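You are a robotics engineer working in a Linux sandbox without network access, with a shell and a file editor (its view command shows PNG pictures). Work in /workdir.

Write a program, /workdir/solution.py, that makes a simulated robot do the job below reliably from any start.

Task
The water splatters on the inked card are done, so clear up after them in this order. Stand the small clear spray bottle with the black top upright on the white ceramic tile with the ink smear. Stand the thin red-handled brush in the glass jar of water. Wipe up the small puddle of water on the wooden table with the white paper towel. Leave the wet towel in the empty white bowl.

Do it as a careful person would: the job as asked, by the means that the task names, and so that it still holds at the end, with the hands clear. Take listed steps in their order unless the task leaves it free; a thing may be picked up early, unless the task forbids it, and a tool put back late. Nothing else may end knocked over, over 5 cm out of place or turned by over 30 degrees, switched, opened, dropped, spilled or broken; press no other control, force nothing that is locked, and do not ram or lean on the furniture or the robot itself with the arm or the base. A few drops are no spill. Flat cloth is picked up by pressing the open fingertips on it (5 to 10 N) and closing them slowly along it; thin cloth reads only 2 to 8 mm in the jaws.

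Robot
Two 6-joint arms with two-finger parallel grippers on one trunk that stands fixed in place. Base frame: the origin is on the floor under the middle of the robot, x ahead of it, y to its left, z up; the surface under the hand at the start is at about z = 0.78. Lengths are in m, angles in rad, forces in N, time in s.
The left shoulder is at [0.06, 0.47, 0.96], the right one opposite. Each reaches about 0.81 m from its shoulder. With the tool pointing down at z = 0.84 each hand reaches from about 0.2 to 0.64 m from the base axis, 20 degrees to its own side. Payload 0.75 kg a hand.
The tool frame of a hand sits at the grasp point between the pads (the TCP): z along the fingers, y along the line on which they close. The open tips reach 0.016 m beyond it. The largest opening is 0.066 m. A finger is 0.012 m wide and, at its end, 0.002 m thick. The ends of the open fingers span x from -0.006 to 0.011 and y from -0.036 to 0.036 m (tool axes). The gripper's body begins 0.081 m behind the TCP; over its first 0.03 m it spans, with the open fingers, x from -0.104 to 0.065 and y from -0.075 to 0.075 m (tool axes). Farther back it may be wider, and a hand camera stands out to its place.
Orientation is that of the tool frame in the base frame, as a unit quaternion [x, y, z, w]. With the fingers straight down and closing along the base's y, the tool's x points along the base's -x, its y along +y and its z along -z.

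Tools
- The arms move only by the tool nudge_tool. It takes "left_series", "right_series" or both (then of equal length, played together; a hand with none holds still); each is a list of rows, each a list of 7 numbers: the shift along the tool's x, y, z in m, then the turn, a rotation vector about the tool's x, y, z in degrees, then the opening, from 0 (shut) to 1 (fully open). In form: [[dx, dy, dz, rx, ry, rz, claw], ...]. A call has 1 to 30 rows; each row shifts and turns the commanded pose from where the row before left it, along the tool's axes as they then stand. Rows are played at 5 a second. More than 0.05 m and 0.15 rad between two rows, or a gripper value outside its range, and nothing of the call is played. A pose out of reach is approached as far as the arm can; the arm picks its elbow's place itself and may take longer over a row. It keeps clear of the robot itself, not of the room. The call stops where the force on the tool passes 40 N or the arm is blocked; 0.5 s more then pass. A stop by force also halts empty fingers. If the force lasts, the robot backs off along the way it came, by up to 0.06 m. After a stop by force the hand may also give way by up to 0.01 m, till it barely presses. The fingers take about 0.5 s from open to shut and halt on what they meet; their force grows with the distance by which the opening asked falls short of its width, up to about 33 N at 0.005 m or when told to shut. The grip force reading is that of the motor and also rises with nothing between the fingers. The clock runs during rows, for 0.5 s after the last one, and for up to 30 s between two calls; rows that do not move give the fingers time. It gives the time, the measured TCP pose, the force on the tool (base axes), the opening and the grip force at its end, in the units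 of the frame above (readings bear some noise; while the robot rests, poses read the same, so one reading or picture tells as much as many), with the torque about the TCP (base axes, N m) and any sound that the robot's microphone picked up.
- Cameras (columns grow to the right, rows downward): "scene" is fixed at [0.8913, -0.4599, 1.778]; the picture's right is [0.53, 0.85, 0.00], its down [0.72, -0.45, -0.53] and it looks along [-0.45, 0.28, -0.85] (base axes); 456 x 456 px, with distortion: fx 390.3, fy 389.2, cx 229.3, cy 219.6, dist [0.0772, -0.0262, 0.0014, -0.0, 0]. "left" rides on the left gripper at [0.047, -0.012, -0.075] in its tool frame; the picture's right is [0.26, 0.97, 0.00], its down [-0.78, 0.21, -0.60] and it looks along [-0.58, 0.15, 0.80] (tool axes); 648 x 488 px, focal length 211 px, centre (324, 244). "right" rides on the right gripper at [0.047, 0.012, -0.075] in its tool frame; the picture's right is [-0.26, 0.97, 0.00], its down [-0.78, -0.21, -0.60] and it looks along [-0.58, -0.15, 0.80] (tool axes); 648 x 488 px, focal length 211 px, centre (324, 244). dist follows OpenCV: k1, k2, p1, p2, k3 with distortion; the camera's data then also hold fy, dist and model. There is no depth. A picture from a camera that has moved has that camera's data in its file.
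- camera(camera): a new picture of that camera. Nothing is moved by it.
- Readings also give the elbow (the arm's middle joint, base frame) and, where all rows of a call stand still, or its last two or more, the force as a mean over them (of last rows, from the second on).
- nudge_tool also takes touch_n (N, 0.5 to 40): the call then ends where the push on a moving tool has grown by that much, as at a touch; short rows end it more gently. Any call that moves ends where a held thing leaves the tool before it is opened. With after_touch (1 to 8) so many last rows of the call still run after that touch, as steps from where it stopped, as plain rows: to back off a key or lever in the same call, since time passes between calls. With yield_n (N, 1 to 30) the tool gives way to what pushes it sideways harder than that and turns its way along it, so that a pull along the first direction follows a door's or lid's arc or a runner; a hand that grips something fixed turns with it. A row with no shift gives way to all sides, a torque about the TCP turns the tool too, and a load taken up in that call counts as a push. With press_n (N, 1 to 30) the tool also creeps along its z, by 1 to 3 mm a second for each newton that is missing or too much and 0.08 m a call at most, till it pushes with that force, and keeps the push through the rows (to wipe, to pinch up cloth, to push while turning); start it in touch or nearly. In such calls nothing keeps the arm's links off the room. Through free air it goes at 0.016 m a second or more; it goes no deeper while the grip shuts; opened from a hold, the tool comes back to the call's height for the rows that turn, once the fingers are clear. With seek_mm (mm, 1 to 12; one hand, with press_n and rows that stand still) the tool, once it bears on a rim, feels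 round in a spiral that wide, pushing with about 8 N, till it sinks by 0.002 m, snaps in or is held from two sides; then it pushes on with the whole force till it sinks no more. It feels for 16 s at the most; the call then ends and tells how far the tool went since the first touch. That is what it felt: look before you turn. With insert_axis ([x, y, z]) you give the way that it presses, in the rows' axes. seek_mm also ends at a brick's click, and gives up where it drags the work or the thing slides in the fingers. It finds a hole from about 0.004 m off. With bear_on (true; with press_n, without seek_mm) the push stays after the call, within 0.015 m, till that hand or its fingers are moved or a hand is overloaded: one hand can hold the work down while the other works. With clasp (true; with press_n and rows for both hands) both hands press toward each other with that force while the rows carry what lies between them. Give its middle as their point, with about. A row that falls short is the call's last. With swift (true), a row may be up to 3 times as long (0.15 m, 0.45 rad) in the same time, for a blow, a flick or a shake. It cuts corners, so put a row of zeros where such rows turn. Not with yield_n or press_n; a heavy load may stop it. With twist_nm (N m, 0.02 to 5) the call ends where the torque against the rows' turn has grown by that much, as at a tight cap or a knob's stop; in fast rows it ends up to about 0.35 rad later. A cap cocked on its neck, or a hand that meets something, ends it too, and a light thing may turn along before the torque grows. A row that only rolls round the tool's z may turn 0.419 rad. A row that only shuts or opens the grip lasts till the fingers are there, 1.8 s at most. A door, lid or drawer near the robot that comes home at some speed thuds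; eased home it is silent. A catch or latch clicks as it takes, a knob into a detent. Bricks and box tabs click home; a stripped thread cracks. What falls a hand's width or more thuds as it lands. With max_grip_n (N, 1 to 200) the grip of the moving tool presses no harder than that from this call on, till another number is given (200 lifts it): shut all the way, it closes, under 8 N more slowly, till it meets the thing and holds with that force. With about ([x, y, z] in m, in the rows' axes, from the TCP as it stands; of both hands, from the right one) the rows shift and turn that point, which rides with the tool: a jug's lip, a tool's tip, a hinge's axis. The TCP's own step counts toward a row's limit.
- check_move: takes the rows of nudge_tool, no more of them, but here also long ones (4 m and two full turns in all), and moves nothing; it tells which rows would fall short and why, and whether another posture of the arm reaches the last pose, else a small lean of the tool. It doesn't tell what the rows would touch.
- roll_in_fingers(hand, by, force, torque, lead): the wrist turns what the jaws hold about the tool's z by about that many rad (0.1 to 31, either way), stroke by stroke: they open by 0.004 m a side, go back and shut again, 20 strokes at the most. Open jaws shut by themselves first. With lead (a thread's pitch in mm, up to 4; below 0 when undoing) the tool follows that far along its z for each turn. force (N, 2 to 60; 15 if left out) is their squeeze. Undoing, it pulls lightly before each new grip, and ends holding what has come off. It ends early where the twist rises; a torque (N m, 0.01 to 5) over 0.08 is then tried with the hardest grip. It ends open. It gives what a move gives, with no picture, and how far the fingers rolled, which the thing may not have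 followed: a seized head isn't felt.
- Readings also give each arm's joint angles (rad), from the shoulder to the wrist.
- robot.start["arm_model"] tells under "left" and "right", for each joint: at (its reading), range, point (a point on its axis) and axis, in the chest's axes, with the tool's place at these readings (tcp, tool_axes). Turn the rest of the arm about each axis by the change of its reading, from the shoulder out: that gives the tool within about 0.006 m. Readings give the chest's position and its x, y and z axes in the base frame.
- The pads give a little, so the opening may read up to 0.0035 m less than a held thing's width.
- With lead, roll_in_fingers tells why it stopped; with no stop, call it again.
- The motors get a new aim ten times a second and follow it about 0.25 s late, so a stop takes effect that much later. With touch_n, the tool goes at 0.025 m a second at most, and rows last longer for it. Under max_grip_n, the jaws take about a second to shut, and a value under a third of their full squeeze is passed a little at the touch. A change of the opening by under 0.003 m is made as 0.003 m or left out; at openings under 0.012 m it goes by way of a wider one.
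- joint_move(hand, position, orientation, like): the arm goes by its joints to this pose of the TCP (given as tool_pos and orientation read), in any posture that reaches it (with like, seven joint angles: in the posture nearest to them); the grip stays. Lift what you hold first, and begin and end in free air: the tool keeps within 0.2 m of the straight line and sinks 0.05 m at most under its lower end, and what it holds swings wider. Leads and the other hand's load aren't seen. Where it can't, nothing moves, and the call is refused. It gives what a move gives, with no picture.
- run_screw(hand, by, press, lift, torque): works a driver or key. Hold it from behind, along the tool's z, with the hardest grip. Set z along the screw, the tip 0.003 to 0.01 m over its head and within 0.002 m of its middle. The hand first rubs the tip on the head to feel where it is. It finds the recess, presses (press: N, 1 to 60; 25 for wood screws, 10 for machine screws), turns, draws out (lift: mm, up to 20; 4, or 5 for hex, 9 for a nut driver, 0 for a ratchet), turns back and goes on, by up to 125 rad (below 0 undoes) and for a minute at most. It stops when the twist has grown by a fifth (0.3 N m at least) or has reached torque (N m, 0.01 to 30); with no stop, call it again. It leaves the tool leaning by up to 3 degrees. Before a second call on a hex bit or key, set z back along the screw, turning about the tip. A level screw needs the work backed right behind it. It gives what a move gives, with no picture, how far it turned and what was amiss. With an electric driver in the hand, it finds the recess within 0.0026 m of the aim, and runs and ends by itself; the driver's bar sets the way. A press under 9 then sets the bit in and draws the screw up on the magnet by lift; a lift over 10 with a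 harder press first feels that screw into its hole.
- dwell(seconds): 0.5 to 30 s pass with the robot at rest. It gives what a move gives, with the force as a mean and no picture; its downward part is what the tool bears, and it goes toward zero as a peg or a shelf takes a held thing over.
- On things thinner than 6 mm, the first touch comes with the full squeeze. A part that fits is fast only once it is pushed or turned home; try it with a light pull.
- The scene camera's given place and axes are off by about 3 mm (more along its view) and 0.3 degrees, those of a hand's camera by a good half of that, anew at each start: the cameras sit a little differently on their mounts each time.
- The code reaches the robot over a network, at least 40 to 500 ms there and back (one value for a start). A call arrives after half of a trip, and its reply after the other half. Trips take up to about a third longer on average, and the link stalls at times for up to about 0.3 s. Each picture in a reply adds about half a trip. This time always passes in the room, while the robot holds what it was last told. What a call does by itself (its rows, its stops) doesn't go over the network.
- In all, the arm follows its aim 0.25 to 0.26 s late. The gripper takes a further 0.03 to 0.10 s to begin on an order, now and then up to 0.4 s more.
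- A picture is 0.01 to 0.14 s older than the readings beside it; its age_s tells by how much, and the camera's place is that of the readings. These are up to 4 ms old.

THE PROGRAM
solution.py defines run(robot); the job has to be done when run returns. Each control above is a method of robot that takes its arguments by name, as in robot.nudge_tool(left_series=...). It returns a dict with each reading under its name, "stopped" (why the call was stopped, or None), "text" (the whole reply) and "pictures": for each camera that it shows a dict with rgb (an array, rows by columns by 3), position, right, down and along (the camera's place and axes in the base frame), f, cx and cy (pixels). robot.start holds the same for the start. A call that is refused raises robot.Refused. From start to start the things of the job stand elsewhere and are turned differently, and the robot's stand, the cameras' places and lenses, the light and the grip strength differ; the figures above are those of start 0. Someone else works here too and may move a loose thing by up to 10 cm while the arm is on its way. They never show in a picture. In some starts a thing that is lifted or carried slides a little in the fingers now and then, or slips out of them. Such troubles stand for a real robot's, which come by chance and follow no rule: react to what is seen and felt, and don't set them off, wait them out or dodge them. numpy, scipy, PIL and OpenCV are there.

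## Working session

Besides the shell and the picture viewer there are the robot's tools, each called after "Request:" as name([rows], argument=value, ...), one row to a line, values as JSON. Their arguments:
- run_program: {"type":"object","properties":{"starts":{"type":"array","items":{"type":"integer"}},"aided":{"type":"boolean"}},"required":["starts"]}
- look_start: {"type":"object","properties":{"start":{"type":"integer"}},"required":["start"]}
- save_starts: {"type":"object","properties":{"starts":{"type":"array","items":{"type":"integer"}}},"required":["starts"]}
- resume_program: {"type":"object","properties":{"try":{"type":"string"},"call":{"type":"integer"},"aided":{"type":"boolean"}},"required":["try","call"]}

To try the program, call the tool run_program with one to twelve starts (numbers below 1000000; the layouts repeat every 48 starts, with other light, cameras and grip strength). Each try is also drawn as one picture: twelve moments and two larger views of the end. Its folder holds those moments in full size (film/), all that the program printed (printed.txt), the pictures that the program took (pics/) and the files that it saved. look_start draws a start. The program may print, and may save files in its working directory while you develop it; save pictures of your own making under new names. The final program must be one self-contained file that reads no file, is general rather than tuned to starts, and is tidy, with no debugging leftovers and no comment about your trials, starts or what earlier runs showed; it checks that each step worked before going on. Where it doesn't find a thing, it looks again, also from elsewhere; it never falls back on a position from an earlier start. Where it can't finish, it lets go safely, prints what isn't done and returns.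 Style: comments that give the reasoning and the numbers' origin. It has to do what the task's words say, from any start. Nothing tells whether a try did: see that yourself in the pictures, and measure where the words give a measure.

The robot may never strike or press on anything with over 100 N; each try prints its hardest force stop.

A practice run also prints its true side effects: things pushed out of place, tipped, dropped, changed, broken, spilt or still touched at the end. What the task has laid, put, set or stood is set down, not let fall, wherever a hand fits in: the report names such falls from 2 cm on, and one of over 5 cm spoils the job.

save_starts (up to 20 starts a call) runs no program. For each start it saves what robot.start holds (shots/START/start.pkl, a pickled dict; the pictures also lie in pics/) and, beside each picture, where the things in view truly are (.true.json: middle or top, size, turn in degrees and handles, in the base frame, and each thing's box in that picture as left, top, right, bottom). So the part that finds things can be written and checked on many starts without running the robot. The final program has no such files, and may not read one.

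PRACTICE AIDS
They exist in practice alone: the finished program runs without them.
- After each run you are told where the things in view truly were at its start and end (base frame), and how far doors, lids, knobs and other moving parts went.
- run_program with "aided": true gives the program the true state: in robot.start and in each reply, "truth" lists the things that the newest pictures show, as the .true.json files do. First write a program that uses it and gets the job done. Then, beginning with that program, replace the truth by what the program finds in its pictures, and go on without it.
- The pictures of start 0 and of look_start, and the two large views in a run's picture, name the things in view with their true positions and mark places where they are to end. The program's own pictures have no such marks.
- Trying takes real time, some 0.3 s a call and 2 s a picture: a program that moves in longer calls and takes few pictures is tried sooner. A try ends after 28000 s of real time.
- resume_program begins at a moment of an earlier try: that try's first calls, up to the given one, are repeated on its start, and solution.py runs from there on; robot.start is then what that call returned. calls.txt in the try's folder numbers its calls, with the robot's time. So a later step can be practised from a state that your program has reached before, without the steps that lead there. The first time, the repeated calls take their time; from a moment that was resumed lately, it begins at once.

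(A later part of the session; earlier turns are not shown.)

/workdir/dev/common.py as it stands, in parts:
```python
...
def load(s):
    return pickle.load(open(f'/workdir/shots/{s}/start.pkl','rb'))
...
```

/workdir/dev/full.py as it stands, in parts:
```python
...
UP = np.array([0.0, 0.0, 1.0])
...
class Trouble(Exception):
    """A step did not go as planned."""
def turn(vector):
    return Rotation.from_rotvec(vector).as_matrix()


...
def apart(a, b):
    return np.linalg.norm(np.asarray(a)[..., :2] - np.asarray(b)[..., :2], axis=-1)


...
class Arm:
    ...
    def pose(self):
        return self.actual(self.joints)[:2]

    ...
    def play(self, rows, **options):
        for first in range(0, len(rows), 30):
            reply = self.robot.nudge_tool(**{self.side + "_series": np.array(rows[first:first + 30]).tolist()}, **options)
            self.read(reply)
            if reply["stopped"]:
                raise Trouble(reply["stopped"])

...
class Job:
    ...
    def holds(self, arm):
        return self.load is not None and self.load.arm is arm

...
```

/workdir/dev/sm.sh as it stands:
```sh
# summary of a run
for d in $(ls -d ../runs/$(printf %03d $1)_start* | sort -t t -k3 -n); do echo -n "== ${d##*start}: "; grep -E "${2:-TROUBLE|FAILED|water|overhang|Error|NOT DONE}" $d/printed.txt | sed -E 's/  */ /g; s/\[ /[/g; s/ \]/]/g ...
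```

Request:
run_program(starts=[11,29,30,31,32,33,34,37,39,40,41,44], aided=true)

```text
start 11: the program ran to its end; ended at 383 s after 194 calls; force stops 0; side effects: none; picture: runs/016_start11/film.png
truly, at the start (base frame, m): mister bottle middle [0.42, 0.0, 0.831], turned -90.0 degrees; palette tile middle [0.656, -0.094, 0.783], turned 60.0 degrees; round brush middle [0.291, -0.375, 0.784], turned 13.0 degrees; water jar middle [0.382, -0.122, 0.823], turned 78.0 degrees; paper towel middle [0.62, 0.096, 0.784], its own corners [[0.525, 0.174, 0.785], [0.512, 0.037, 0.784], [0.716, 0.017, 0.785], [0.729, 0.154, 0.787]], 100% lying open; water dish middle [0.367, 0.5, 0.803], turned -19.0 degrees; spray button middle [0.42, 0.0, 0.904], slid to -0.0 (shut 0.0, open 0.006); spray top middle [0.42, 0.0, 0.843], turned -90.0 degrees
truly, at the end (base frame, m): mister bottle middle [0.646, -0.084, 0.838], turned -63.0 degrees; palette tile middle [0.656, -0.094, 0.783], turned 60.0 degrees; round brush middle [0.376, -0.104, 0.859], turned -86.0 degrees; water jar middle [0.382, -0.122, 0.823], turned 78.0 degrees; paper towel middle [0.361, 0.498, 0.804], its own corners [[0.323, 0.447, 0.836], [0.373, 0.456, 0.785], [0.427, 0.538, 0.817], [0.352, 0.529, 0.787]], 24% lying open; water dish middle [0.367, 0.5, 0.803], turned -19.0 degrees
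truly, parts that move: spray button slides from 0 (shut) to 6 (open) mm: -0 at the start, -0 to -0 on the way, -0 at the end; heat tool switch slides from 0 (shut) to 12 (open) mm: 0 at the start, 0 to 0 on the way, 0 at the end; embossing press lever turns from -18 (shut) to 0 (open) degrees: -18 at the start, -18 to -18 on the way, -18 at the end

start 29: the program ran to its end; ended at 404 s after 162 calls; force stops 0; side effects: none; picture: runs/016_start29/film.png
truly, at the start (base frame, m): mister bottle middle [0.42, 0.0, 0.831], turned -90.0 degrees; palette tile middle [0.653, -0.094, 0.783], turned 45.0 degrees; round brush middle [0.255, -0.135, 0.784], turned 60.0 degrees; water jar middle [0.44, -0.135, 0.823], turned -42.0 degrees; paper towel middle [0.62, 0.096, 0.784], its own corners [[0.525, 0.174, 0.785], [0.512, 0.037, 0.784], [0.716, 0.017, 0.785], [0.729, 0.154, 0.787]], 100% lying open; water dish middle [0.282, 0.375, 0.803], turned 78.0 degrees; spray button middle [0.42, 0.0, 0.904], slid to -0.0 (shut 0.0, open 0.006); spray top middle [0.42, 0.0, 0.843], turned -90.0 degrees; heat tool switch middle [0.65, -0.23, 0.834], slid to 0.0 (shut 0.0, open 0.012); card offcut middle [0.566, 0.437, 0.783], its own corners [[0.579, 0.481, 0.783], [0.522, 0.425, 0.783], [0.554, 0.393, 0.783], [0.61, 0.45, 0.783]], 100% lying open; heat tool middle [0.687, -0.23, 0.805], turned -90.0 degrees
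truly, at the end (base frame, m): mister bottle middle [0.645, -0.088, 0.838], turned -87.0 degrees; palette tile middle [0.653, -0.094, 0.783], turned 45.0 degrees; round brush middle [0.459, -0.138, 0.859], turned 173.0 degrees; water jar middle [0.44, -0.135, 0.823], turned -42.0 degrees; paper towel middle [0.276, 0.374, 0.798], its own corners [[0.222, 0.336, 0.825], [0.299, 0.337, 0.787], [0.317, 0.417, 0.794], [0.258, 0.422, 0.785]], 24% lying open; water dish middle [0.282, 0.375, 0.803], turned 78.0 degrees
truly, parts that move: spray button slides from 0 (shut) to 6 (open) mm: -0 at the start, -0 to -0 on the way, -0 at the end; heat tool switch slides from 0 (shut) to 12 (open) mm: 0 at the start, 0 to 0 on the way, 0 at the end; embossing press lever turns from -18 (shut) to 0 (open) degrees: -18 at the start, -18 to -18 on the way, -18 at the end

start 30: the program ran to its end; ended at 344 s after 159 calls; force stops 0; side effects: none; picture: runs/016_start30/film.png
truly, at the start (base frame, m): mister bottle middle [0.42, -0.05, 0.831], turned -90.0 degrees; palette tile middle [0.727, -0.164, 0.783], turned 159.0 degrees; round brush middle [0.319, -0.308, 0.784], turned 68.0 degrees; water jar middle [0.42, -0.286, 0.823], turned -52.0 degrees; paper towel middle [0.62, 0.046, 0.784], its own corners [[0.525, 0.124, 0.785], [0.512, -0.013, 0.784], [0.716, -0.032, 0.785], [0.729, 0.105, 0.787]], 100% lying open; water dish middle [0.337, 0.417, 0.803], turned 128.0 degrees; spray button middle [0.42, -0.05, 0.904], slid to -0.0 (shut 0.0, open 0.006); spray top middle [0.42, -0.05, 0.843], turned -90.0 degrees; heat tool switch middle [0.65, -0.28, 0.834], slid to 0.0 (shut 0.0, open 0.012)
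truly, at the end (base frame, m): mister bottle middle [0.716, -0.151, 0.838], turned -79.0 degrees; palette tile middle [0.727, -0.164, 0.783], turned 159.0 degrees; round brush middle [0.438, -0.292, 0.859], turned 160.0 degrees; water jar middle [0.42, -0.286, 0.823], turned -52.0 degrees; paper towel middle [0.336, 0.42, 0.797], its own corners [[0.27, 0.406, 0.81], [0.367, 0.436, 0.786], [0.399, 0.437, 0.804], [0.282, 0.432, 0.785]], 24% lying open; water dish middle [0.337, 0.417, 0.803], turned 128.0 degrees
truly, parts that move: spray button slides from 0 (shut) to 6 (open) mm: -0 at the start, -0 to -0 on the way, -0 at the end; heat tool switch slides from 0 (shut) to 12 (open) mm: 0 at the start, 0 to 0 on the way, 0 at the end; embossing press lever turns from -18 (shut) to 0 (open) degrees: -18 at the start, -18 to -18 on the way, -18 at the end

start 31: the program ran to its end; ended at 316 s after 159 calls; force stops 0; side effects: none; picture: runs/016_start31/film.png
truly, at the start (base frame, m): mister bottle middle [0.42, -0.2, 0.831], turned -90.0 degrees; palette tile middle [0.712, -0.297, 0.783], turned -11.0 degrees; round brush middle [0.238, -0.434, 0.784], turned 108.0 degrees; water jar middle [0.42, -0.385, 0.823], turned -82.0 degrees; paper towel middle [0.62, -0.104, 0.784], its own corners [[0.525, -0.026, 0.785], [0.512, -0.163, 0.784], [0.716, -0.183, 0.785], [0.729, -0.046, 0.787]], 100% lying open; water dish middle [0.4, 0.132, 0.803], turned 168.0 degrees; spray button middle [0.42, -0.2, 0.904], slid to -0.0 (shut 0.0, open 0.006); spray top middle [0.42, -0.2, 0.843], turned -90.0 degrees; blank card middle [0.59, 0.53, 0.78], its own corners [[0.517, 0.579, 0.78], [0.524, 0.471, 0.78], [0.664, 0.481, 0.78],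 [0.656, 0.589, 0.78]], 100% lying open; ink pad lid middle [0.59, 0.318, 0.8], turned 73.0 degrees; ink pad middle [0.59, 0.318, 0.792], turned 73.0 degrees; card offcut middle [0.566, 0.237, 0.783], its own corners [[0.578, 0.281, 0.783], [0.522, 0.225, 0.783], [0.554, 0.193, 0.783], [0.61, 0.25, 0.783]], 100% lying open; ink pad lid middle [0.676, 0.333, 0.8], turned 10.0 degrees; ink pad middle [0.676, 0.333, 0.792], turned 10.0 degrees
truly, at the end (base frame, m): mister bottle middle [0.706, -0.292, 0.838], turned -147.0 degrees; palette tile middle [0.712, -0.297, 0.783], turned -11.0 degrees; round brush middle [0.427, -0.367, 0.859], turned -120.0 degrees; water jar middle [0.42, -0.385, 0.823], turned -82.0 degrees; paper towel middle [0.41, 0.127, 0.797], its own corners [[0.337, 0.148, 0.797], [0.37, 0.071, 0.806], [0.474, 0.134, 0.831], [0.453, 0.175, 0.807]], 38% lying open; water dish middle [0.4, 0.132, 0.803], turned 168.0 degrees
truly, parts that move: spray button slides from 0 (shut) to 6 (open) mm: -0 at the start, -0 to -0 on the way, -0 at the end; heat tool switch slides from 0 (shut) to 12 (open) mm: 0 at the start, 0 to 0 on the way, 0 at the end; embossing press lever turns from -18 (shut) to 0 (open) degrees: -18 at the start, -18 to -18 on the way, -18 at the end

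start 32: the program ran to its end; ended at 398 s after 173 calls; force stops 0; side effects: none; picture: runs/016_start32/film.png
truly, at the start (base frame, m): mister bottle middle [0.42, -0.2, 0.831], turned -90.0 degrees; palette tile middle [0.7, -0.31, 0.783], turned 105.0 degrees; round brush middle [0.378, -0.452, 0.784], turned 14.0 degrees; water jar middle [0.302, -0.347, 0.823], turned 97.0 degrees; paper towel middle [0.62, -0.104, 0.784], its own corners [[0.525, -0.026, 0.785], [0.512, -0.163, 0.784], [0.716, -0.183, 0.785], [0.729, -0.046, 0.787]], 100% lying open; water dish middle [0.411, 0.302, 0.803], turned -82.0 degrees; spray button middle [0.42, -0.2, 0.904], slid to -0.0 (shut 0.0, open 0.006); spray top middle [0.42, -0.2, 0.843], turned -90.0 degrees
truly, at the end (base frame, m): mister bottle middle [0.689, -0.299, 0.838], turned -159.0 degrees; palette tile middle [0.7, -0.31, 0.783], turned 105.0 degrees; round brush middle [0.312, -0.363, 0.859], turned 137.0 degrees; water jar middle [0.302, -0.347, 0.823], turned 97.0 degrees; paper towel middle [0.413, 0.313, 0.798], its own corners [[0.36, 0.306, 0.785], [0.464, 0.308, 0.788], [0.471, 0.29, 0.82], [0.451, 0.342, 0.818]], 24% lying open; water dish middle [0.411, 0.302, 0.803], turned -82.0 degrees
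truly, parts that move: spray button slides from 0 (shut) to 6 (open) mm: -0 at the start, -0 to -0 on the way, -0 at the end; heat tool switch slides from 0 (shut) to 12 (open) mm: 0 at the start, 0 to 0 on the way, 0 at the end; embossing press lever turns from -18 (shut) to 0 (open) degrees: -18 at the start, -18 to -18 on the way, -18 at the end

start 33: the program ran to its end; ended at 339 s after 156 calls; force stops 0; side effects: none; picture: runs/016_start33/film.png
truly, at the start (base frame, m): mister bottle middle [0.42, -0.2, 0.831], turned -90.0 degrees; palette tile middle [0.669, -0.308, 0.783], turned 69.0 degrees; round brush middle [0.369, -0.371, 0.784], turned 111.0 degrees; water jar middle [0.463, -0.313, 0.823], turned 60.0 degrees; paper towel middle [0.62, -0.104, 0.784], its own corners [[0.525, -0.026, 0.785], [0.512, -0.163, 0.784], [0.716, -0.182, 0.785], [0.729, -0.045, 0.787]], 100% lying open; water dish middle [0.387, 0.297, 0.803], turned -146.0 degrees; spray button middle [0.42, -0.2, 0.904], slid to -0.0 (shut 0.0, open 0.006); spray top middle [0.42, -0.2, 0.843], turned -90.0 degrees; heat tool switch middle [0.65, -0.43, 0.834], slid to 0.0 (shut 0.0, open 0.012)
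truly, at the end (base frame, m): mister bottle middle [0.662, -0.303, 0.838], turned -87.0 degrees; palette tile middle [0.669, -0.308, 0.783], turned 69.0 degrees; round brush middle [0.48, -0.32, 0.859], turned 162.0 degrees; water jar middle [0.463, -0.313, 0.823], turned 60.0 degrees; paper towel middle [0.383, 0.301, 0.797], its own corners [[0.327, 0.297, 0.812], [0.372, 0.249, 0.785], [0.419, 0.312, 0.785], [0.395, 0.357, 0.787]], 35% lying open; water dish middle [0.387, 0.297, 0.803], turned -146.0 degrees
truly, parts that move: spray button slides from 0 (shut) to 6 (open) mm: -0 at the start, -0 to -0 on the way, -0 at the end; heat tool switch slides from 0 (shut) to 12 (open) mm: 0 at the start, 0 to 0 on the way, 0 at the end; embossing press lever turns from -18 (shut) to 0 (open) degrees: -18 at the start, -18 to -18 on the way, -18 at the end

start 34: the program ran to its end; ended at 357 s after 158 calls; force stops 0; side effects: none; picture: runs/016_start34/film.png
truly, at the start (base frame, m): mister bottle middle [0.42, -0.2, 0.831], turned -90.0 degrees; palette tile middle [0.65, -0.289, 0.783], turned -132.0 degrees; round brush middle [0.31, -0.406, 0.784], turned -128.0 degrees; water jar middle [0.426, -0.343, 0.823], turned 59.0 degrees; paper towel middle [0.62, -0.104, 0.784], its own corners [[0.525, -0.026, 0.785], [0.512, -0.163, 0.784], [0.716, -0.182, 0.785], [0.729, -0.045, 0.787]], 100% lying open; water dish middle [0.336, 0.265, 0.803], turned -45.0 degrees; spray button middle [0.42, -0.2, 0.904], slid to -0.0 (shut 0.0, open 0.006); spray top middle [0.42, -0.2, 0.843], turned -90.0 degrees; heat tool switch middle [0.65, -0.43, 0.834], slid to 0.0 (shut 0.0, open 0.012); heat tool middle [0.687, -0.43, 0.805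], turned -90.0 degrees; card offcut middle [0.566, 0.237, 0.783], its own corners [[0.578, 0.281, 0.783], [0.522, 0.225, 0.783], [0.554, 0.193, 0.783], [0.61, 0.25, 0.783]], 100% lying open
truly, at the end (base frame, m): mister bottle middle [0.645, -0.284, 0.838], turned -97.0 degrees; palette tile middle [0.65, -0.289, 0.783], turned -132.0 degrees; round brush middle [0.429, -0.324, 0.859], turned -105.0 degrees; water jar middle [0.426, -0.343, 0.823], turned 60.0 degrees; paper towel middle [0.339, 0.268, 0.797], its own corners [[0.292, 0.293, 0.794], [0.355, 0.228, 0.792], [0.397, 0.23, 0.819], [0.394, 0.288, 0.811]], 28% lying open; water dish middle [0.336, 0.265, 0.803], turned -45.0 degrees
truly, parts that move: spray button slides from 0 (shut) to 6 (open) mm: -0 at the start, -0 to -0 on the way, -0 at the end; heat tool switch slides from 0 (shut) to 12 (open) mm: 0 at the start, 0 to 0 on the way, 0 at the end; embossing press lever turns from -18 (shut) to 0 (open) degrees: -18 at the start, -18 to -18 on the way, -18 at the end

start 37: the program ran to its end; ended at 379 s after 164 calls; force stops 0; side effects: none; picture: runs/016_start37/film.png
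truly, at the start (base frame, m): mister bottle middle [0.42, 0.0, 0.831], turned -90.0 degrees; palette tile middle [0.601, -0.074, 0.783], turned 161.0 degrees; round brush middle [0.34, -0.179, 0.784], turned 85.0 degrees; water jar middle [0.43, -0.219, 0.823], turned -151.0 degrees; paper towel middle [0.62, 0.096, 0.784], its own corners [[0.525, 0.174, 0.785], [0.512, 0.037, 0.784], [0.716, 0.017, 0.785], [0.729, 0.154, 0.787]], 100% lying open; water dish middle [0.281, 0.333, 0.803], turned 107.0 degrees; spray button middle [0.42, 0.0, 0.904], slid to -0.0 (shut 0.0, open 0.006); spray top middle [0.42, 0.0, 0.843], turned -90.0 degrees
truly, at the end (base frame, m): mister bottle middle [0.597, -0.069, 0.838], turned -94.0 degrees; palette tile middle [0.601, -0.074, 0.783], turned 161.0 degrees; round brush middle [0.448, -0.215, 0.859], turned -171.0 degrees; water jar middle [0.43, -0.219, 0.823], turned -151.0 degrees; paper towel middle [0.29, 0.328, 0.798], its own corners [[0.246, 0.284, 0.789], [0.302, 0.283, 0.805], [0.359, 0.327, 0.845], [0.279, 0.347, 0.785]], 29% lying open; water dish middle [0.281, 0.333, 0.803], turned 107.0 degrees
truly, parts that move: spray button slides from 0 (shut) to 6 (open) mm: -0 at the start, -0 to -0 on the way, -0 at the end; heat tool switch slides from 0 (shut) to 12 (open) mm: 0 at the start, 0 to 0 on the way, 0 at the end; embossing press lever turns from -18 (shut) to 0 (open) degrees: -18 at the start, -18 to -18 on the way, -18 at the end

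start 39: the program ran to its end; ended at 389 s after 165 calls; force stops 0; side effects: none; picture: runs/016_start39/film.png
truly, at the start (base frame, m): mister bottle middle [0.42, 0.05, 0.831], turned -90.0 degrees; palette tile middle [0.558, -0.076, 0.783], turned 87.0 degrees; round brush middle [0.258, -0.31, 0.784], turned 42.0 degrees; water jar middle [0.401, -0.082, 0.823], turned 91.0 degrees; paper towel middle [0.62, 0.146, 0.784], its own corners [[0.525, 0.224, 0.785], [0.512, 0.087, 0.784], [0.716, 0.068, 0.785], [0.729, 0.205, 0.787]], 100% lying open; water dish middle [0.286, 0.548, 0.803], turned 27.0 degrees; spray button middle [0.42, 0.05, 0.904], slid to -0.0 (shut 0.0, open 0.006); spray top middle [0.42, 0.05, 0.843], turned -90.0 degrees; heat tool switch middle [0.65, -0.18, 0.834], slid to 0.0 (shut 0.0, open 0.012)
truly, at the end (base frame, m): mister bottle middle [0.556, -0.07, 0.838], turned -37.0 degrees; palette tile middle [0.558, -0.076, 0.783], turned 87.0 degrees; round brush middle [0.391, -0.065, 0.859], turned -73.0 degrees; water jar middle [0.401, -0.082, 0.823], turned 91.0 degrees; paper towel middle [0.297, 0.542, 0.799], its own corners [[0.272, 0.486, 0.791], [0.34, 0.55, 0.785], [0.314, 0.58, 0.791], [0.23, 0.564, 0.788]], 26% lying open; water dish middle [0.286, 0.548, 0.803], turned 27.0 degrees
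truly, parts that move: spray button slides from 0 (shut) to 6 (open) mm: -0 at the start, -0 to -0 on the way, -0 at the end; heat tool switch slides from 0 (shut) to 12 (open) mm: 0 at the start, 0 to 0 on the way, 0 at the end; embossing press lever turns from -18 (shut) to 0 (open) degrees: -18 at the start, -18 to -18 on the way, -18 at the end

start 40: the program ran to its end; ended at 351 s after 164 calls; force stops 0; side effects: none; picture: runs/016_start40/film.png
truly, at the start (base frame, m): mister bottle middle [0.42, 0.05, 0.831], turned -90.0 degrees; palette tile middle [0.618, -0.03, 0.783], turned -113.0 degrees; round brush middle [0.233, -0.133, 0.784], turned -73.0 degrees; water jar middle [0.437, -0.186, 0.823], turned -83.0 degrees; paper towel middle [0.62, 0.146, 0.784], its own corners [[0.525, 0.224, 0.785], [0.512, 0.087, 0.784], [0.716, 0.067, 0.785], [0.729, 0.204, 0.787]], 100% lying open; water dish middle [0.336, 0.57, 0.803], turned 125.0 degrees; spray button middle [0.42, 0.05, 0.904], slid to -0.0 (shut 0.0, open 0.006); spray top middle [0.42, 0.05, 0.843], turned -90.0 degrees; heat tool switch middle [0.65, -0.18, 0.834], slid to 0.0 (shut 0.0, open 0.012)
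truly, at the end (base frame, m): mister bottle middle [0.605, -0.026, 0.838], turned -95.0 degrees; palette tile middle [0.618, -0.03, 0.783], turned -113.0 degrees; round brush middle [0.453, -0.197, 0.859], turned 155.0 degrees; water jar middle [0.437, -0.186, 0.823], turned -83.0 degrees; paper towel middle [0.336, 0.556, 0.802], its own corners [[0.277, 0.524, 0.837], [0.381, 0.529, 0.802], [0.361, 0.625, 0.805], [0.308, 0.564, 0.791]], 29% lying open; water dish middle [0.336, 0.57, 0.803], turned 125.0 degrees
truly, parts that move: spray button slides from 0 (shut) to 6 (open) mm: -0 at the start, -0 to -0 on the way, -0 at the end; heat tool switch slides from 0 (shut) to 12 (open) mm: 0 at the start, 0 to 0 on the way, 0 at the end; embossing press lever turns from -18 (shut) to 0 (open) degrees: -18 at the start, -18 to -18 on the way, -18 at the end

start 41: the program ran to its end; ended at 343 s after 166 calls; force stops 0; side effects: none; picture: runs/016_start41/film.png
truly, at the start (base frame, m): mister bottle middle [0.42, -0.2, 0.831], turned -90.0 degrees; palette tile middle [0.728, -0.295, 0.783], turned -150.0 degrees; round brush middle [0.242, -0.383, 0.784], turned -70.0 degrees; water jar middle [0.488, -0.274, 0.823], turned -159.0 degrees; paper towel middle [0.62, -0.104, 0.784], its own corners [[0.525, -0.026, 0.785], [0.512, -0.163, 0.784], [0.716, -0.182, 0.785], [0.729, -0.045, 0.787]], 100% lying open; water dish middle [0.372, 0.308, 0.803], turned -75.0 degrees; spray button middle [0.42, -0.2, 0.904], slid to -0.0 (shut 0.0, open 0.006); spray top middle [0.42, -0.2, 0.843], turned -90.0 degrees; heat tool switch middle [0.65, -0.43, 0.834], slid to 0.0 (shut 0.0, open 0.012); card offcut middle [0.566, 0.237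, 0.783], its own corners [[0.578, 0.281, 0.783], [0.522, 0.225, 0.783], [0.554, 0.193, 0.783], [0.61, 0.25, 0.783]], 100% lying open
truly, at the end (base frame, m): mister bottle middle [0.725, -0.284, 0.838], turned -76.0 degrees; palette tile middle [0.728, -0.295, 0.783], turned -150.0 degrees; round brush middle [0.493, -0.255, 0.859], turned -117.0 degrees; water jar middle [0.488, -0.274, 0.823], turned -159.0 degrees; paper towel middle [0.365, 0.313, 0.798], its own corners [[0.31, 0.285, 0.806], [0.368, 0.242, 0.804], [0.381, 0.333, 0.785], [0.341, 0.363, 0.785]], 32% lying open; water dish middle [0.372, 0.308, 0.803], turned -75.0 degrees
truly, parts that move: spray button slides from 0 (shut) to 6 (open) mm: -0 at the start, -0 to -0 on the way, -0 at the end; heat tool switch slides from 0 (shut) to 12 (open) mm: 0 at the start, 0 to 0 on the way, 0 at the end; embossing press lever turns from -18 (shut) to 0 (open) degrees: -18 at the start, -18 to -18 on the way, -18 at the end

start 44: the program ran to its end; ended at 365 s after 159 calls; force stops 0; side effects: none; picture: runs/016_start44/film.png
truly, at the start (base frame, m): mister bottle middle [0.42, -0.2, 0.831], turned -90.0 degrees; palette tile middle [0.692, -0.3, 0.783], turned -72.0 degrees; round brush middle [0.307, -0.385, 0.784], turned 177.0 degrees; water jar middle [0.416, -0.316, 0.823], turned 40.0 degrees; paper towel middle [0.62, -0.104, 0.784], its own corners [[0.525, -0.026, 0.785], [0.512, -0.163, 0.784], [0.716, -0.183, 0.785], [0.729, -0.046, 0.787]], 100% lying open; water dish middle [0.35, 0.324, 0.803], turned -91.0 degrees; spray button middle [0.42, -0.2, 0.904], slid to -0.0 (shut 0.0, open 0.006); spray top middle [0.42, -0.2, 0.843], turned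 -90.0 degrees; card offcut middle [0.566, 0.237, 0.783], its own corners [[0.578, 0.281, 0.783], [0.522, 0.225, 0.783], [0.554, 0.193, 0.783], [0.61, 0.25, 0.783]], 100% lying open
truly, at the end (base frame, m): mister bottle middle [0.692, -0.304, 0.838], turned -76.0 degrees; palette tile middle [0.692, -0.3, 0.783], turned -72.0 degrees; round brush middle [0.422, -0.298, 0.859], turned -112.0 degrees; water jar middle [0.416, -0.316, 0.823], turned 40.0 degrees; paper towel middle [0.341, 0.321, 0.797], its own corners [[0.316, 0.35, 0.794], [0.357, 0.286, 0.808], [0.363, 0.316, 0.817], [0.376, 0.336, 0.825]], 22% lying open; water dish middle [0.35, 0.324, 0.803], turned -91.0 degrees
truly, parts that move: spray button slides from 0 (shut) to 6 (open) mm: -0 at the start, -0 to -0 on the way, -0 at the end; heat tool switch slides from 0 (shut) to 12 (open) mm: 0 at the start, 0 to 0 on the way, 0 at the end; embossing press lever turns from -18 (shut) to 0 (open) degrees: -18 at the start, -18 to -18 on the way, -18 at the end
```

```bash
cd /workdir/dev; sh sm.sh 16; cat w6.py; python w6.py 16
```

```text
== 11: TROUBLE the brush is no longer where it was| water 28.437 1.0|TROUBLE stopped in row 4 (left hand): the held thing left the tool; the commanded pose is now the measured one| water 28.437 0.0| water 0.0 1.0| overhang 0.0|
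== 29:  water 28.562 1.0| water 0.0 1.0| overhang 0.0|
== 30:  water 27.812 1.0| water 0.0 1.0| overhang 0.0|
== 31:  water 25.562 1.0| water 0.0 1.0| overhang 0.0|
== 32: TROUBLE the brush is no longer where it was| water 27.562 1.0| water 0.062 1.0| overhang 0.0|
== 33:  water 27.625 1.0| water 0.0 1.0| overhang 0.0|
== 34:  water 28.0 1.0| water 0.0 1.0| overhang 0.0|
== 37:  water 25.187 1.0| water 0.0 1.0| overhang 0.0|
== 39:  water 28.687 1.0| water 0.0 1.0| overhang 0.0|
== 40:  water 27.937 1.0| water 0.0 1.0| overhang 0.0|
== 41:  water 26.875 1.0| water 0.0 1.0| overhang 0.0|
== 44:  water 27.875 1.0| water 0.0 1.0| overhang 0.0|
from rp import *
ims=[]
for d in rundirs(*map(int,sys.argv[1:])):
    for e in eyes(d,lambda e:e['kind']=='over' and e['masks'] and apart(e['args'][0],e['seen']['puddle'])<1e-6 and e['load']):
        view=e['views'][0]; c=e['seen']['puddle']; i,k=np.unravel_index(np.argmin(apart(GRID,c)),GRID.shape[:2]); sl=np.s_[i-55:i+45,k-60:k+60]
        w,bare=find_water(view,~e['masks']['not_wood']); w&=apart(GRID,c)<0.13
        im=view.sample(view.rgb,GRID)[sl]; m=np.median(im[bare[sl]],0); im=np.clip((im-m)*2+m,0,255).astype(np.uint8); im=cv2.resize(im,None,fx=1.8,fy=1.8)
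        cs,_=cv2.findContours(cv2.resize(grow(w,7)[sl].astype(np.uint8),None,fx=1.8,fy=1.8),0,1); cv2.drawContours(im,cs,-1,(255,0,0),1); cv2.circle(im,(108,99),2,(0,0,255),-1)
        cv2.putText(im,'%s #%d %.1f'%(d.split('start')[1],e['idx'],w.sum()*CELL**2*1e4),(3,15),0,.5,(255,255,0),1); ims.append(im)
sheet(ims,min(len(ims),8),'a.png')
```

View /workdir/dev/a.png

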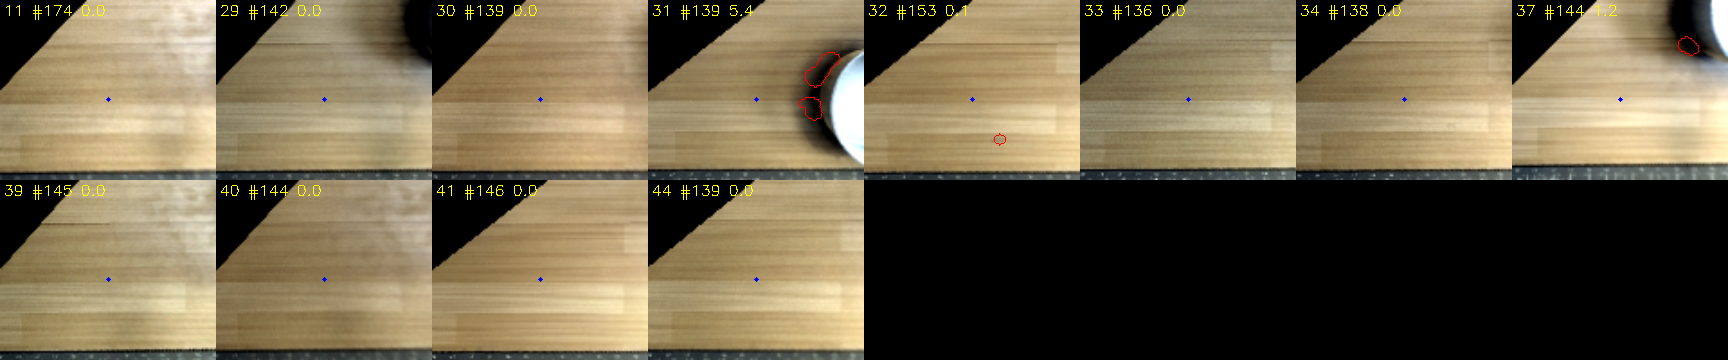

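```bash
cd /workdir/dev && grep -B9 -A16 "held thing left" ../runs/016_start11/printed.txt | sed -E 's/  */ /g' | cut -c1-150; for s in 11 32; do echo == $s; grep -B6 -A1 "no longer" ../runs/016_start$s/printed.txt | sed -E 's/  */ /g; s/foot \[[^]]*\] //' | cut -c1-150; done
```

```text
 faults l [ 0.9 0.4 -0.5 -1.3 -1.4 -0.6 0.3 -0.4 0.2] [ 3. -3. -0. -1. -1. 1.]
 #129 note towel True 0.018 [0.422 0.181 0.78 ] TRUE [0.408, 0.187, 0.79] yaw None tilt None z 0.817
#130 258s l move [0.421 0.169 1.02 ] err [-1 1 1] 0.2 lean 0 q[ 0.7 0.4 1.2 0. 1.6 -1. ] F[-18 13 -8] o0.0657
#131 260s l move [0.421 0.169 0.868] err [4 0 1] 0.3 lean 0 q[ 0.7 0.5 1.5 0. 1.2 -1. ] F[ 4 -3 7] o0.0657
#132 262s l move [0.421 0.169 0.81 ] err [-2 -2 0] 0.3 lean 0 q[ 0.7 0.6 1.6 0. 1. -1. ] F[ 6 -2 5] o0.0657
 paper 1.0 0.8211382113821138
#134 264s l jaws (1.0, 4) {'press': 6} [0.419 0.168 0.796] q[ 0.7 0.6 1.6 0. 1. -1. ] F[ 7 -3 8] o0.0657
#135 265s l jaws (1.0, 4) {'press': 6} [0.42 0.167 0.796] q[ 0.7 0.6 1.6 0. 1. -1. ] F[ 4 -1 13] o0.0658
#136 268s l jaws (0.0, 10) {'press': 6, 'max_grip_n': 200} [0.418 0.166 0.796] q[ 0.7 0.6 1.6 0. 1. -1. ] F[ 4 -3 2] o0.0388
TROUBLE stopped in row 4 (left hand): the held thing left the tool; the commanded pose is now the measured one
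#137 273s l jaws (0.0, 2) {} [0.417 0.166 0.795] q[ 0.7 0.6 1.6 0. 1. -1. ] F[ 3 -2 1] o0.0023
#138 274s l jaws (0.23484848484848486, 2) {} [0.417 0.166 0.796] q[ 0.7 0.6 1.6 0. 1. -1. ] F[-6 6 0] o0.0152
#139 276s l move [0.417 0.166 0.845] err [ 0 -2 8] 0.6 lean 1 q[ 0.7 0.5 1.6 0. 1.1 -1. ] F[-3 2 -9] o0.0153
#140 277s r jaws (1.0, 2) {} [ 0.167 -0.273 1.039] q[ 1.2 -0.4 2.1 -0.1 1.5 0.5] F[0 2 0] o0.0660
#141 279s l move [0.417 0.164 1.02 ] err [-1 2 0] lean 2 q[ 0.7 0.3 1.2 0. 1.6 -1. ] F[-2 1 -9] o0.0153
#142 282s l move [0.357 0.216 1.02 ] err [ 2 -1 2] 0.6 lean 18 q[ 0.7 -0.1 1.8 0. 1.1 0. ] F[12 -9 5] o0.0660
 faults l [ 1. 0.3 -0.4 -1.3 -1.5 -0.5 0.3 -0.3 0.2] [ 4. -3. -0. -1. -1. 1.]
 water 28.4375 0.0
#145 283s l move [0.375 0.218 1.02 ] err [-1 2 -3] 0.7 lean 17 q[ 0.7 -0.1 1.8 0. 1.1 0. ] F[-11 8 -7] o0.0660
 faults l [ 1. 0.2 -0.3 -1.3 -1.5 -0.5 0.3 -0.2 0.2] [ 5. -2. -0. -1. -1. 1.]
 #147 note towel True 0.013 [0.415 0.179 0.78 ] TRUE [0.405, 0.178, 0.791] yaw None tilt None z 0.821
#148 286s l move [0.423 0.171 1.02 ] err [-1 0 0] 0.1 lean 0 q[0.7 0.4 1.2 0. 1.6 0. ] F[-15 14 -8] o0.0660
#149 287s l move [0.423 0.171 0.868] err [ 0 -3 1] 0.6 lean 0 q[0.7 0.5 1.5 0. 1.2 0. ] F[ 4 -4 5] o0.0660
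#150 290s l move [0.423 0.171 0.81 ] err [ 2 1 -1] 0.4 lean 0 q[0.7 0.6 1.6 0. 1. 0. ] F[ 4 -3 6] o0.0660
 paper 0.9998414 0.9381720430107527
#152 291s l jaws (1.0, 4) {'press': 6} [0.425 0.172 0.795] q[0.7 0.6 1.6 0. 1. 0. ] F[ 4 -5 10] o0.0660
== 11
#55 128s r move [ 0.265 -0.375 1.02 ] err [0 0 0] 0.6 lean 9 q[ 0.7 -0.4 2.2 -0.2 1.4 -2.7] F[-5 -6 -6] o0.0256
#56 130s r move [ 0.265 -0.375 0.878] err [-1 1 1] 0.3 lean 8 q[ 0.7 -0.2 2.5 -0.2 0.9 -2.6] F[0 2 8] o0.0256
 #57 refind brush 0.95 c [ 0.302 -0.387 0.784] d [ 3. -7. 0.] ang 0.6 tilt 90 TRUE [0.291, -0.375, 0.784] yaw 13.0 tilt 0 z [0.78, 0.788]
#58 132s r move [ 0.275 -0.39 0.828] err [-1 1 -1] 0.4 lean 8 q[ 0.6 -0.1 2.6 -0.3 0.7 -2.6] F[1 2 9] o0.0256
 #59 refind brush 0.02 c [ 0.28 -0.361 0.784] d [-24. 35. 0.] ang 5.8 tilt 90 TRUE [0.295, -0.44, 0.784] yaw 17.0 tilt 125 z [0.778, 0.79]
#60 133s r move [ 0.264 -0.374 0.878] err [0 1 0] 0.9 lean 8 q[ 0.7 -0.2 2.5 -0.3 0.9 -2.6] F[ 2 -1 -12] o0.0256
TROUBLE the brush is no longer where it was
#61 135s l jaws (1.0, 2) {} [0.169 0.273 1.037] q[ 1.1 -0.5 2.1 0. 1.5 0.4] F[ 3 -4 -1] o0.0660
== 32
#55 141s r move [ 0.34 -0.481 1.02 ] err [ 0 0 -1] 0.2 lean 13 q[-0.1 -0.3 2. 0.1 1.3 2.7] F[-11 3 -8] o0.0259
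#56 143s r move [ 0.34 -0.481 0.877] err [ 2 -1 1] 0.1 lean 13 q[-0.1 -0.1 2.4 0.2 0.8 2.6] F[ 1 -1 7] o0.0259
 #57 refind brush 1.11 c [ 0.379 -0.454 0.784] d [1. 2. 0.] ang 0.4 tilt 90 TRUE [0.378, -0.452, 0.784] yaw 14.0 tilt 0 z [0.78, 0.788]
#58 145s r move [ 0.351 -0.464 0.829] err [-1 1 -1] 0.4 lean 12 q[-0.1 0.1 2.4 0.3 0.6 2.6] F[ 2 -2 8] o0.0259
 #59 refind brush 0.00 c [ 0.398 -0.456 0.784] d [19. -6. 0.] ang 2.5 tilt 90 TRUE [0.294, -0.424, 0.784] yaw 14.0 tilt 23 z [0.778, 0.789]
#60 148s r move [ 0.342 -0.482 0.878] err [ 0 -2 0] 0.3 lean 13 q[-0.1 -0.1 2.4 0.2 0.8 2.6] F[ 0 2 -11] o0.0259
TROUBLE the brush is no longer where it was
#61 149s l jaws (1.0, 2) {} [0.169 0.274 1.037] q[ 1.1 -0.4 2.1 -0.1 1.5 0.3] F[ 3 -4 0] o0.0660
```

```bash
cd /workdir/dev && ls ../runs | tail -3 && cmp full.py ../solution.py && cat > inj.py <<'E'

# ---------------- fault injection (practice only)
FAULT = dict(bottle=1, brush=1, towel=2)
_move0 = Arm.move
JOB = []
_init0 = Job.__init__
def _init(s, robot): _init0(s, robot); JOB.append(s)
Job.__init__ = _init
COUNT = {}
def _move1(s, tcp, axes=None, *a, **k):
    job = JOB[0]
    if job.holds(s):
        n = job.load.name; COUNT[n] = COUNT.get(n, 0) + 1
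        here, A = s.pose()
        if n == 'bottle' and COUNT[n] == 2:
            mid = here + 0.25 * (tcp - here)
            _move0(s, mid - 0.02 * UP, A @ turn([0, 0, 0.55]))
            s.play([np.r_[np.zeros(6), 1]] * 6); _move0(s, s.pose()[0] + UP * 0.1, A); s.play([np.zeros(7)] * 3)
            print('INJECT bottle'); raise Trouble('injected')
        if n == 'brush' and COUNT[n] == 2:
            s.play([np.r_[np.zeros(6), 0.5]] * 3); s.play([np.zeros(7)] * 3)
            print('INJECT brush'); raise Trouble('injected')
        if n == 'towel' and job.wiped and FAULT['towel'] and apart(tcp, job.last_seen['bowl']) < 0.02:
            FAULT['towel'] = 0
            _move0(s, here + 0.45 * (tcp - here), A)
            s.play([np.r_[np.zeros(6), 0.8]] * 4); s.play([np.zeros(7)] * 3)
            print('INJECT towel'); raise Trouble('injected')
    return _move0(s, tcp, axes, *a, **k)
Arm.move = _move1
E
cat full.py inj.py > ../solution.py
```

```text
016_start40
016_start41
016_start44
```

Request:
run_program(starts=[25,26,27,28,35], aided=true)

```text
start 25: the program ran to its end; ended at 524 s after 221 calls; force stops 0; side effects: none; picture: runs/017_start25/film.png
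truly, at the start (base frame, m): mister bottle middle [0.42, -0.2, 0.831], turned -90.0 degrees; palette tile middle [0.651, -0.299, 0.783], turned -3.0 degrees; round brush middle [0.302, -0.371, 0.784], turned 62.0 degrees; water jar middle [0.472, -0.27, 0.823], turned -176.0 degrees; paper towel middle [0.62, -0.104, 0.784], its own corners [[0.525, -0.026, 0.785], [0.512, -0.163, 0.784], [0.716, -0.183, 0.785], [0.729, -0.046, 0.787]], 100% lying open; water dish middle [0.36, 0.269, 0.803], turned 177.0 degrees; spray button middle [0.42, -0.2, 0.904], slid to -0.0 (shut 0.0, open 0.006); spray top middle [0.42, -0.2, 0.843], turned -90.0 degrees; card offcut middle [0.566, 0.237, 0.783], its own corners [[0.578, 0.281, 0.783], [0.522, 0.225, 0.783], [0.554, 0.193, 0.783], [0.61, 0.25, 0.783]], 100% lying open
truly, at the end (base frame, m): mister bottle middle [0.654, -0.293, 0.838], turned -125.0 degrees; palette tile middle [0.651, -0.299, 0.783], turned -3.0 degrees; round brush middle [0.488, -0.28, 0.859], turned 153.0 degrees; water jar middle [0.472, -0.27, 0.823], turned -176.0 degrees; paper towel middle [0.367, 0.267, 0.795], its own corners [[0.372, 0.219, 0.786], [0.414, 0.236, 0.83], [0.37, 0.321, 0.796], [0.313, 0.295, 0.819]], 23% lying open; water dish middle [0.36, 0.269, 0.803], turned 177.0 degrees
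truly, parts that move: spray button slides from 0 (shut) to 6 (open) mm: -0 at the start, -0 to -0 on the way, -0 at the end; heat tool switch slides from 0 (shut) to 12 (open) mm: 0 at the start, 0 to 0 on the way, 0 at the end; embossing press lever turns from -18 (shut) to 0 (open) degrees: -18 at the start, -18 to -18 on the way, -18 at the end

start 26: the program ran to its end; ended at 146 s after 70 calls; force stops 0; side effects: mister tipped; picture: runs/017_start26/film.png
truly, at the start (base frame, m): mister bottle middle [0.42, -0.05, 0.831], turned -90.0 degrees; palette tile middle [0.613, -0.156, 0.783], turned 18.0 degrees; round brush middle [0.4, -0.167, 0.784], turned -141.0 degrees; water jar middle [0.429, -0.339, 0.823], turned 122.0 degrees; paper towel middle [0.62, 0.046, 0.784], its own corners [[0.525, 0.124, 0.785], [0.512, -0.013, 0.784], [0.716, -0.032, 0.785], [0.729, 0.105, 0.787]], 100% lying open; water dish middle [0.368, 0.372, 0.803], turned -67.0 degrees; spray button middle [0.42, -0.05, 0.904], slid to -0.0 (shut 0.0, open 0.006); spray top middle [0.42, -0.05, 0.843], turned -90.0 degrees; heat tool switch middle [0.65, -0.28, 0.834], slid to 0.0 (shut 0.0, open 0.012); heat tool middle [0.687, -0.28, 0.805], turned -90.0 degrees
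truly, at the end (base frame, m): mister bottle middle [0.541, -0.012, 0.799], turned -62.0 degrees; palette tile middle [0.613, -0.156, 0.783], turned 18.0 degrees; round brush middle [0.4, -0.167, 0.784], turned -141.0 degrees; water jar middle [0.429, -0.339, 0.823], turned 122.0 degrees; paper towel middle [0.622, 0.047, 0.784], its own corners [[0.526, 0.125, 0.785], [0.514, -0.012, 0.784], [0.718, -0.03, 0.785], [0.73, 0.107, 0.787]], 100% lying open; water dish middle [0.368, 0.372, 0.803], turned -67.0 degrees
truly, parts that move: spray button slides from 0 (shut) to 6 (open) mm: -0 at the start, -0 to -0 on the way, -0 at the end; heat tool switch slides from 0 (shut) to 12 (open) mm: 0 at the start, 0 to 0 on the way, 0 at the end

start 27: the program ran to its end; ended at 376 s after 180 calls; force stops 0; side effects: none; picture: runs/017_start27/film.png
truly, at the start (base frame, m): mister bottle middle [0.47, 0.05, 0.831], turned -90.0 degrees; palette tile middle [0.56, -0.101, 0.783], turned 178.0 degrees; round brush middle [0.337, -0.272, 0.784], turned -83.0 degrees; water jar middle [0.363, -0.053, 0.823], turned 97.0 degrees; paper towel middle [0.67, 0.146, 0.784], its own corners [[0.575, 0.224, 0.785], [0.562, 0.087, 0.784], [0.766, 0.067, 0.785], [0.779, 0.204, 0.787]], 100% lying open; water dish middle [0.33, 0.457, 0.803], turned 86.0 degrees; spray button middle [0.47, 0.05, 0.904], slid to -0.0 (shut 0.0, open 0.006); spray top middle [0.47, 0.05, 0.843], turned -90.0 degrees
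truly, at the end (base frame, m): mister bottle middle [0.586, -0.093, 0.838], turned -167.0 degrees; palette tile middle [0.56, -0.101, 0.783], turned 178.0 degrees; round brush middle [0.381, -0.046, 0.859], turned -164.0 degrees; water jar middle [0.363, -0.053, 0.823], turned 97.0 degrees; paper towel middle [0.332, 0.457, 0.797], its own corners [[0.275, 0.427, 0.803], [0.363, 0.424, 0.827], [0.382, 0.504, 0.818], [0.311, 0.503, 0.787]], 30% lying open; water dish middle [0.33, 0.457, 0.803], turned 86.0 degrees
truly, parts that move: spray button slides from 0 (shut) to 6 (open) mm: -0 at the start, -0 to -0 on the way, -0 at the end; heat tool switch slides from 0 (shut) to 12 (open) mm: 0 at the start, 0 to 0 on the way, 0 at the end; embossing press lever turns from -18 (shut) to 0 (open) degrees: -18 at the start, -18 to -18 on the way, -18 at the end

start 28: the program ran to its end; ended at 393 s after 190 calls; force stops 0; side effects: none; picture: runs/017_start28/film.png
truly, at the start (base frame, m): mister bottle middle [0.42, 0.0, 0.831], turned -90.0 degrees; palette tile middle [0.735, -0.102, 0.783], turned -13.0 degrees; round brush middle [0.37, -0.372, 0.784], turned 52.0 degrees; water jar middle [0.406, -0.235, 0.823], turned -149.0 degrees; paper towel middle [0.62, 0.096, 0.784], its own corners [[0.525, 0.174, 0.785], [0.512, 0.037, 0.784], [0.716, 0.017, 0.785], [0.729, 0.154, 0.787]], 100% lying open; water dish middle [0.355, 0.434, 0.803], turned 165.0 degrees; spray button middle [0.42, 0.0, 0.904], slid to -0.0 (shut 0.0, open 0.006); spray top middle [0.42, 0.0, 0.843], turned -90.0 degrees
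truly, at the end (base frame, m): mister bottle middle [0.711, -0.105, 0.838], turned -80.0 degrees; palette tile middle [0.735, -0.102, 0.783], turned -13.0 degrees; round brush middle [0.424, -0.242, 0.859], turned 166.0 degrees; water jar middle [0.406, -0.235, 0.823], turned -149.0 degrees; paper towel middle [0.334, 0.465, 0.801], its own corners [[0.303, 0.397, 0.792], [0.379, 0.461, 0.806], [0.402, 0.493, 0.842], [0.296, 0.479, 0.83]], 23% lying open; water dish middle [0.355, 0.434, 0.803], turned 165.0 degrees
truly, parts that move: spray button slides from 0 (shut) to 6 (open) mm: -0 at the start, -0 to -0 on the way, -0 at the end; heat tool switch slides from 0 (shut) to 12 (open) mm: 0 at the start, 0 to 0 on the way, 0 at the end; embossing press lever turns from -18 (shut) to 0 (open) degrees: -18 at the start, -18 to -18 on the way, -18 at the end

start 35: the program ran to its end; ended at 184 s after 94 calls; force stops 0; side effects: mister tipped; picture: runs/017_start35/film.png
truly, at the start (base frame, m): mister bottle middle [0.42, 0.0, 0.831], turned -90.0 degrees; palette tile middle [0.639, -0.112, 0.783], turned 91.0 degrees; round brush middle [0.308, -0.371, 0.784], turned -52.0 degrees; water jar middle [0.354, -0.147, 0.823], turned 100.0 degrees; paper towel middle [0.62, 0.096, 0.784], its own corners [[0.525, 0.174, 0.785], [0.512, 0.037, 0.784], [0.716, 0.018, 0.785], [0.729, 0.155, 0.787]], 100% lying open; water dish middle [0.366, 0.453, 0.803], turned 76.0 degrees; spray button middle [0.42, 0.0, 0.904], slid to -0.0 (shut 0.0, open 0.006); spray top middle [0.42, 0.0, 0.843], turned -90.0 degrees; heat tool switch middle [0.65, -0.23, 0.834], slid to 0.0 (shut 0.0, open 0.012); heat tool middle [0.687, -0.23, 0.805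], turned -90.0 degrees
truly, at the end (base frame, m): mister bottle middle [0.588, 0.012, 0.799], turned -99.0 degrees; palette tile middle [0.639, -0.112, 0.783], turned 91.0 degrees; round brush middle [0.308, -0.371, 0.784], turned -52.0 degrees; water jar middle [0.354, -0.147, 0.823], turned 100.0 degrees; paper towel middle [0.62, 0.096, 0.784], its own corners [[0.525, 0.174, 0.786], [0.512, 0.037, 0.784], [0.716, 0.017, 0.785], [0.729, 0.154, 0.787]], 100% lying open; water dish middle [0.366, 0.453, 0.803], turned 76.0 degrees
truly, parts that move: spray button slides from 0 (shut) to 6 (open) mm: -0 at the start, -0 to -0 on the way, -0 at the end; heat tool switch slides from 0 (shut) to 12 (open) mm: 0 at the start, 0 to 0 on the way, 0 at the end; embossing press lever turns from -18 (shut) to 0 (open) degrees: -18 at the start, -18 to -18 on the way, -18 at the end
```

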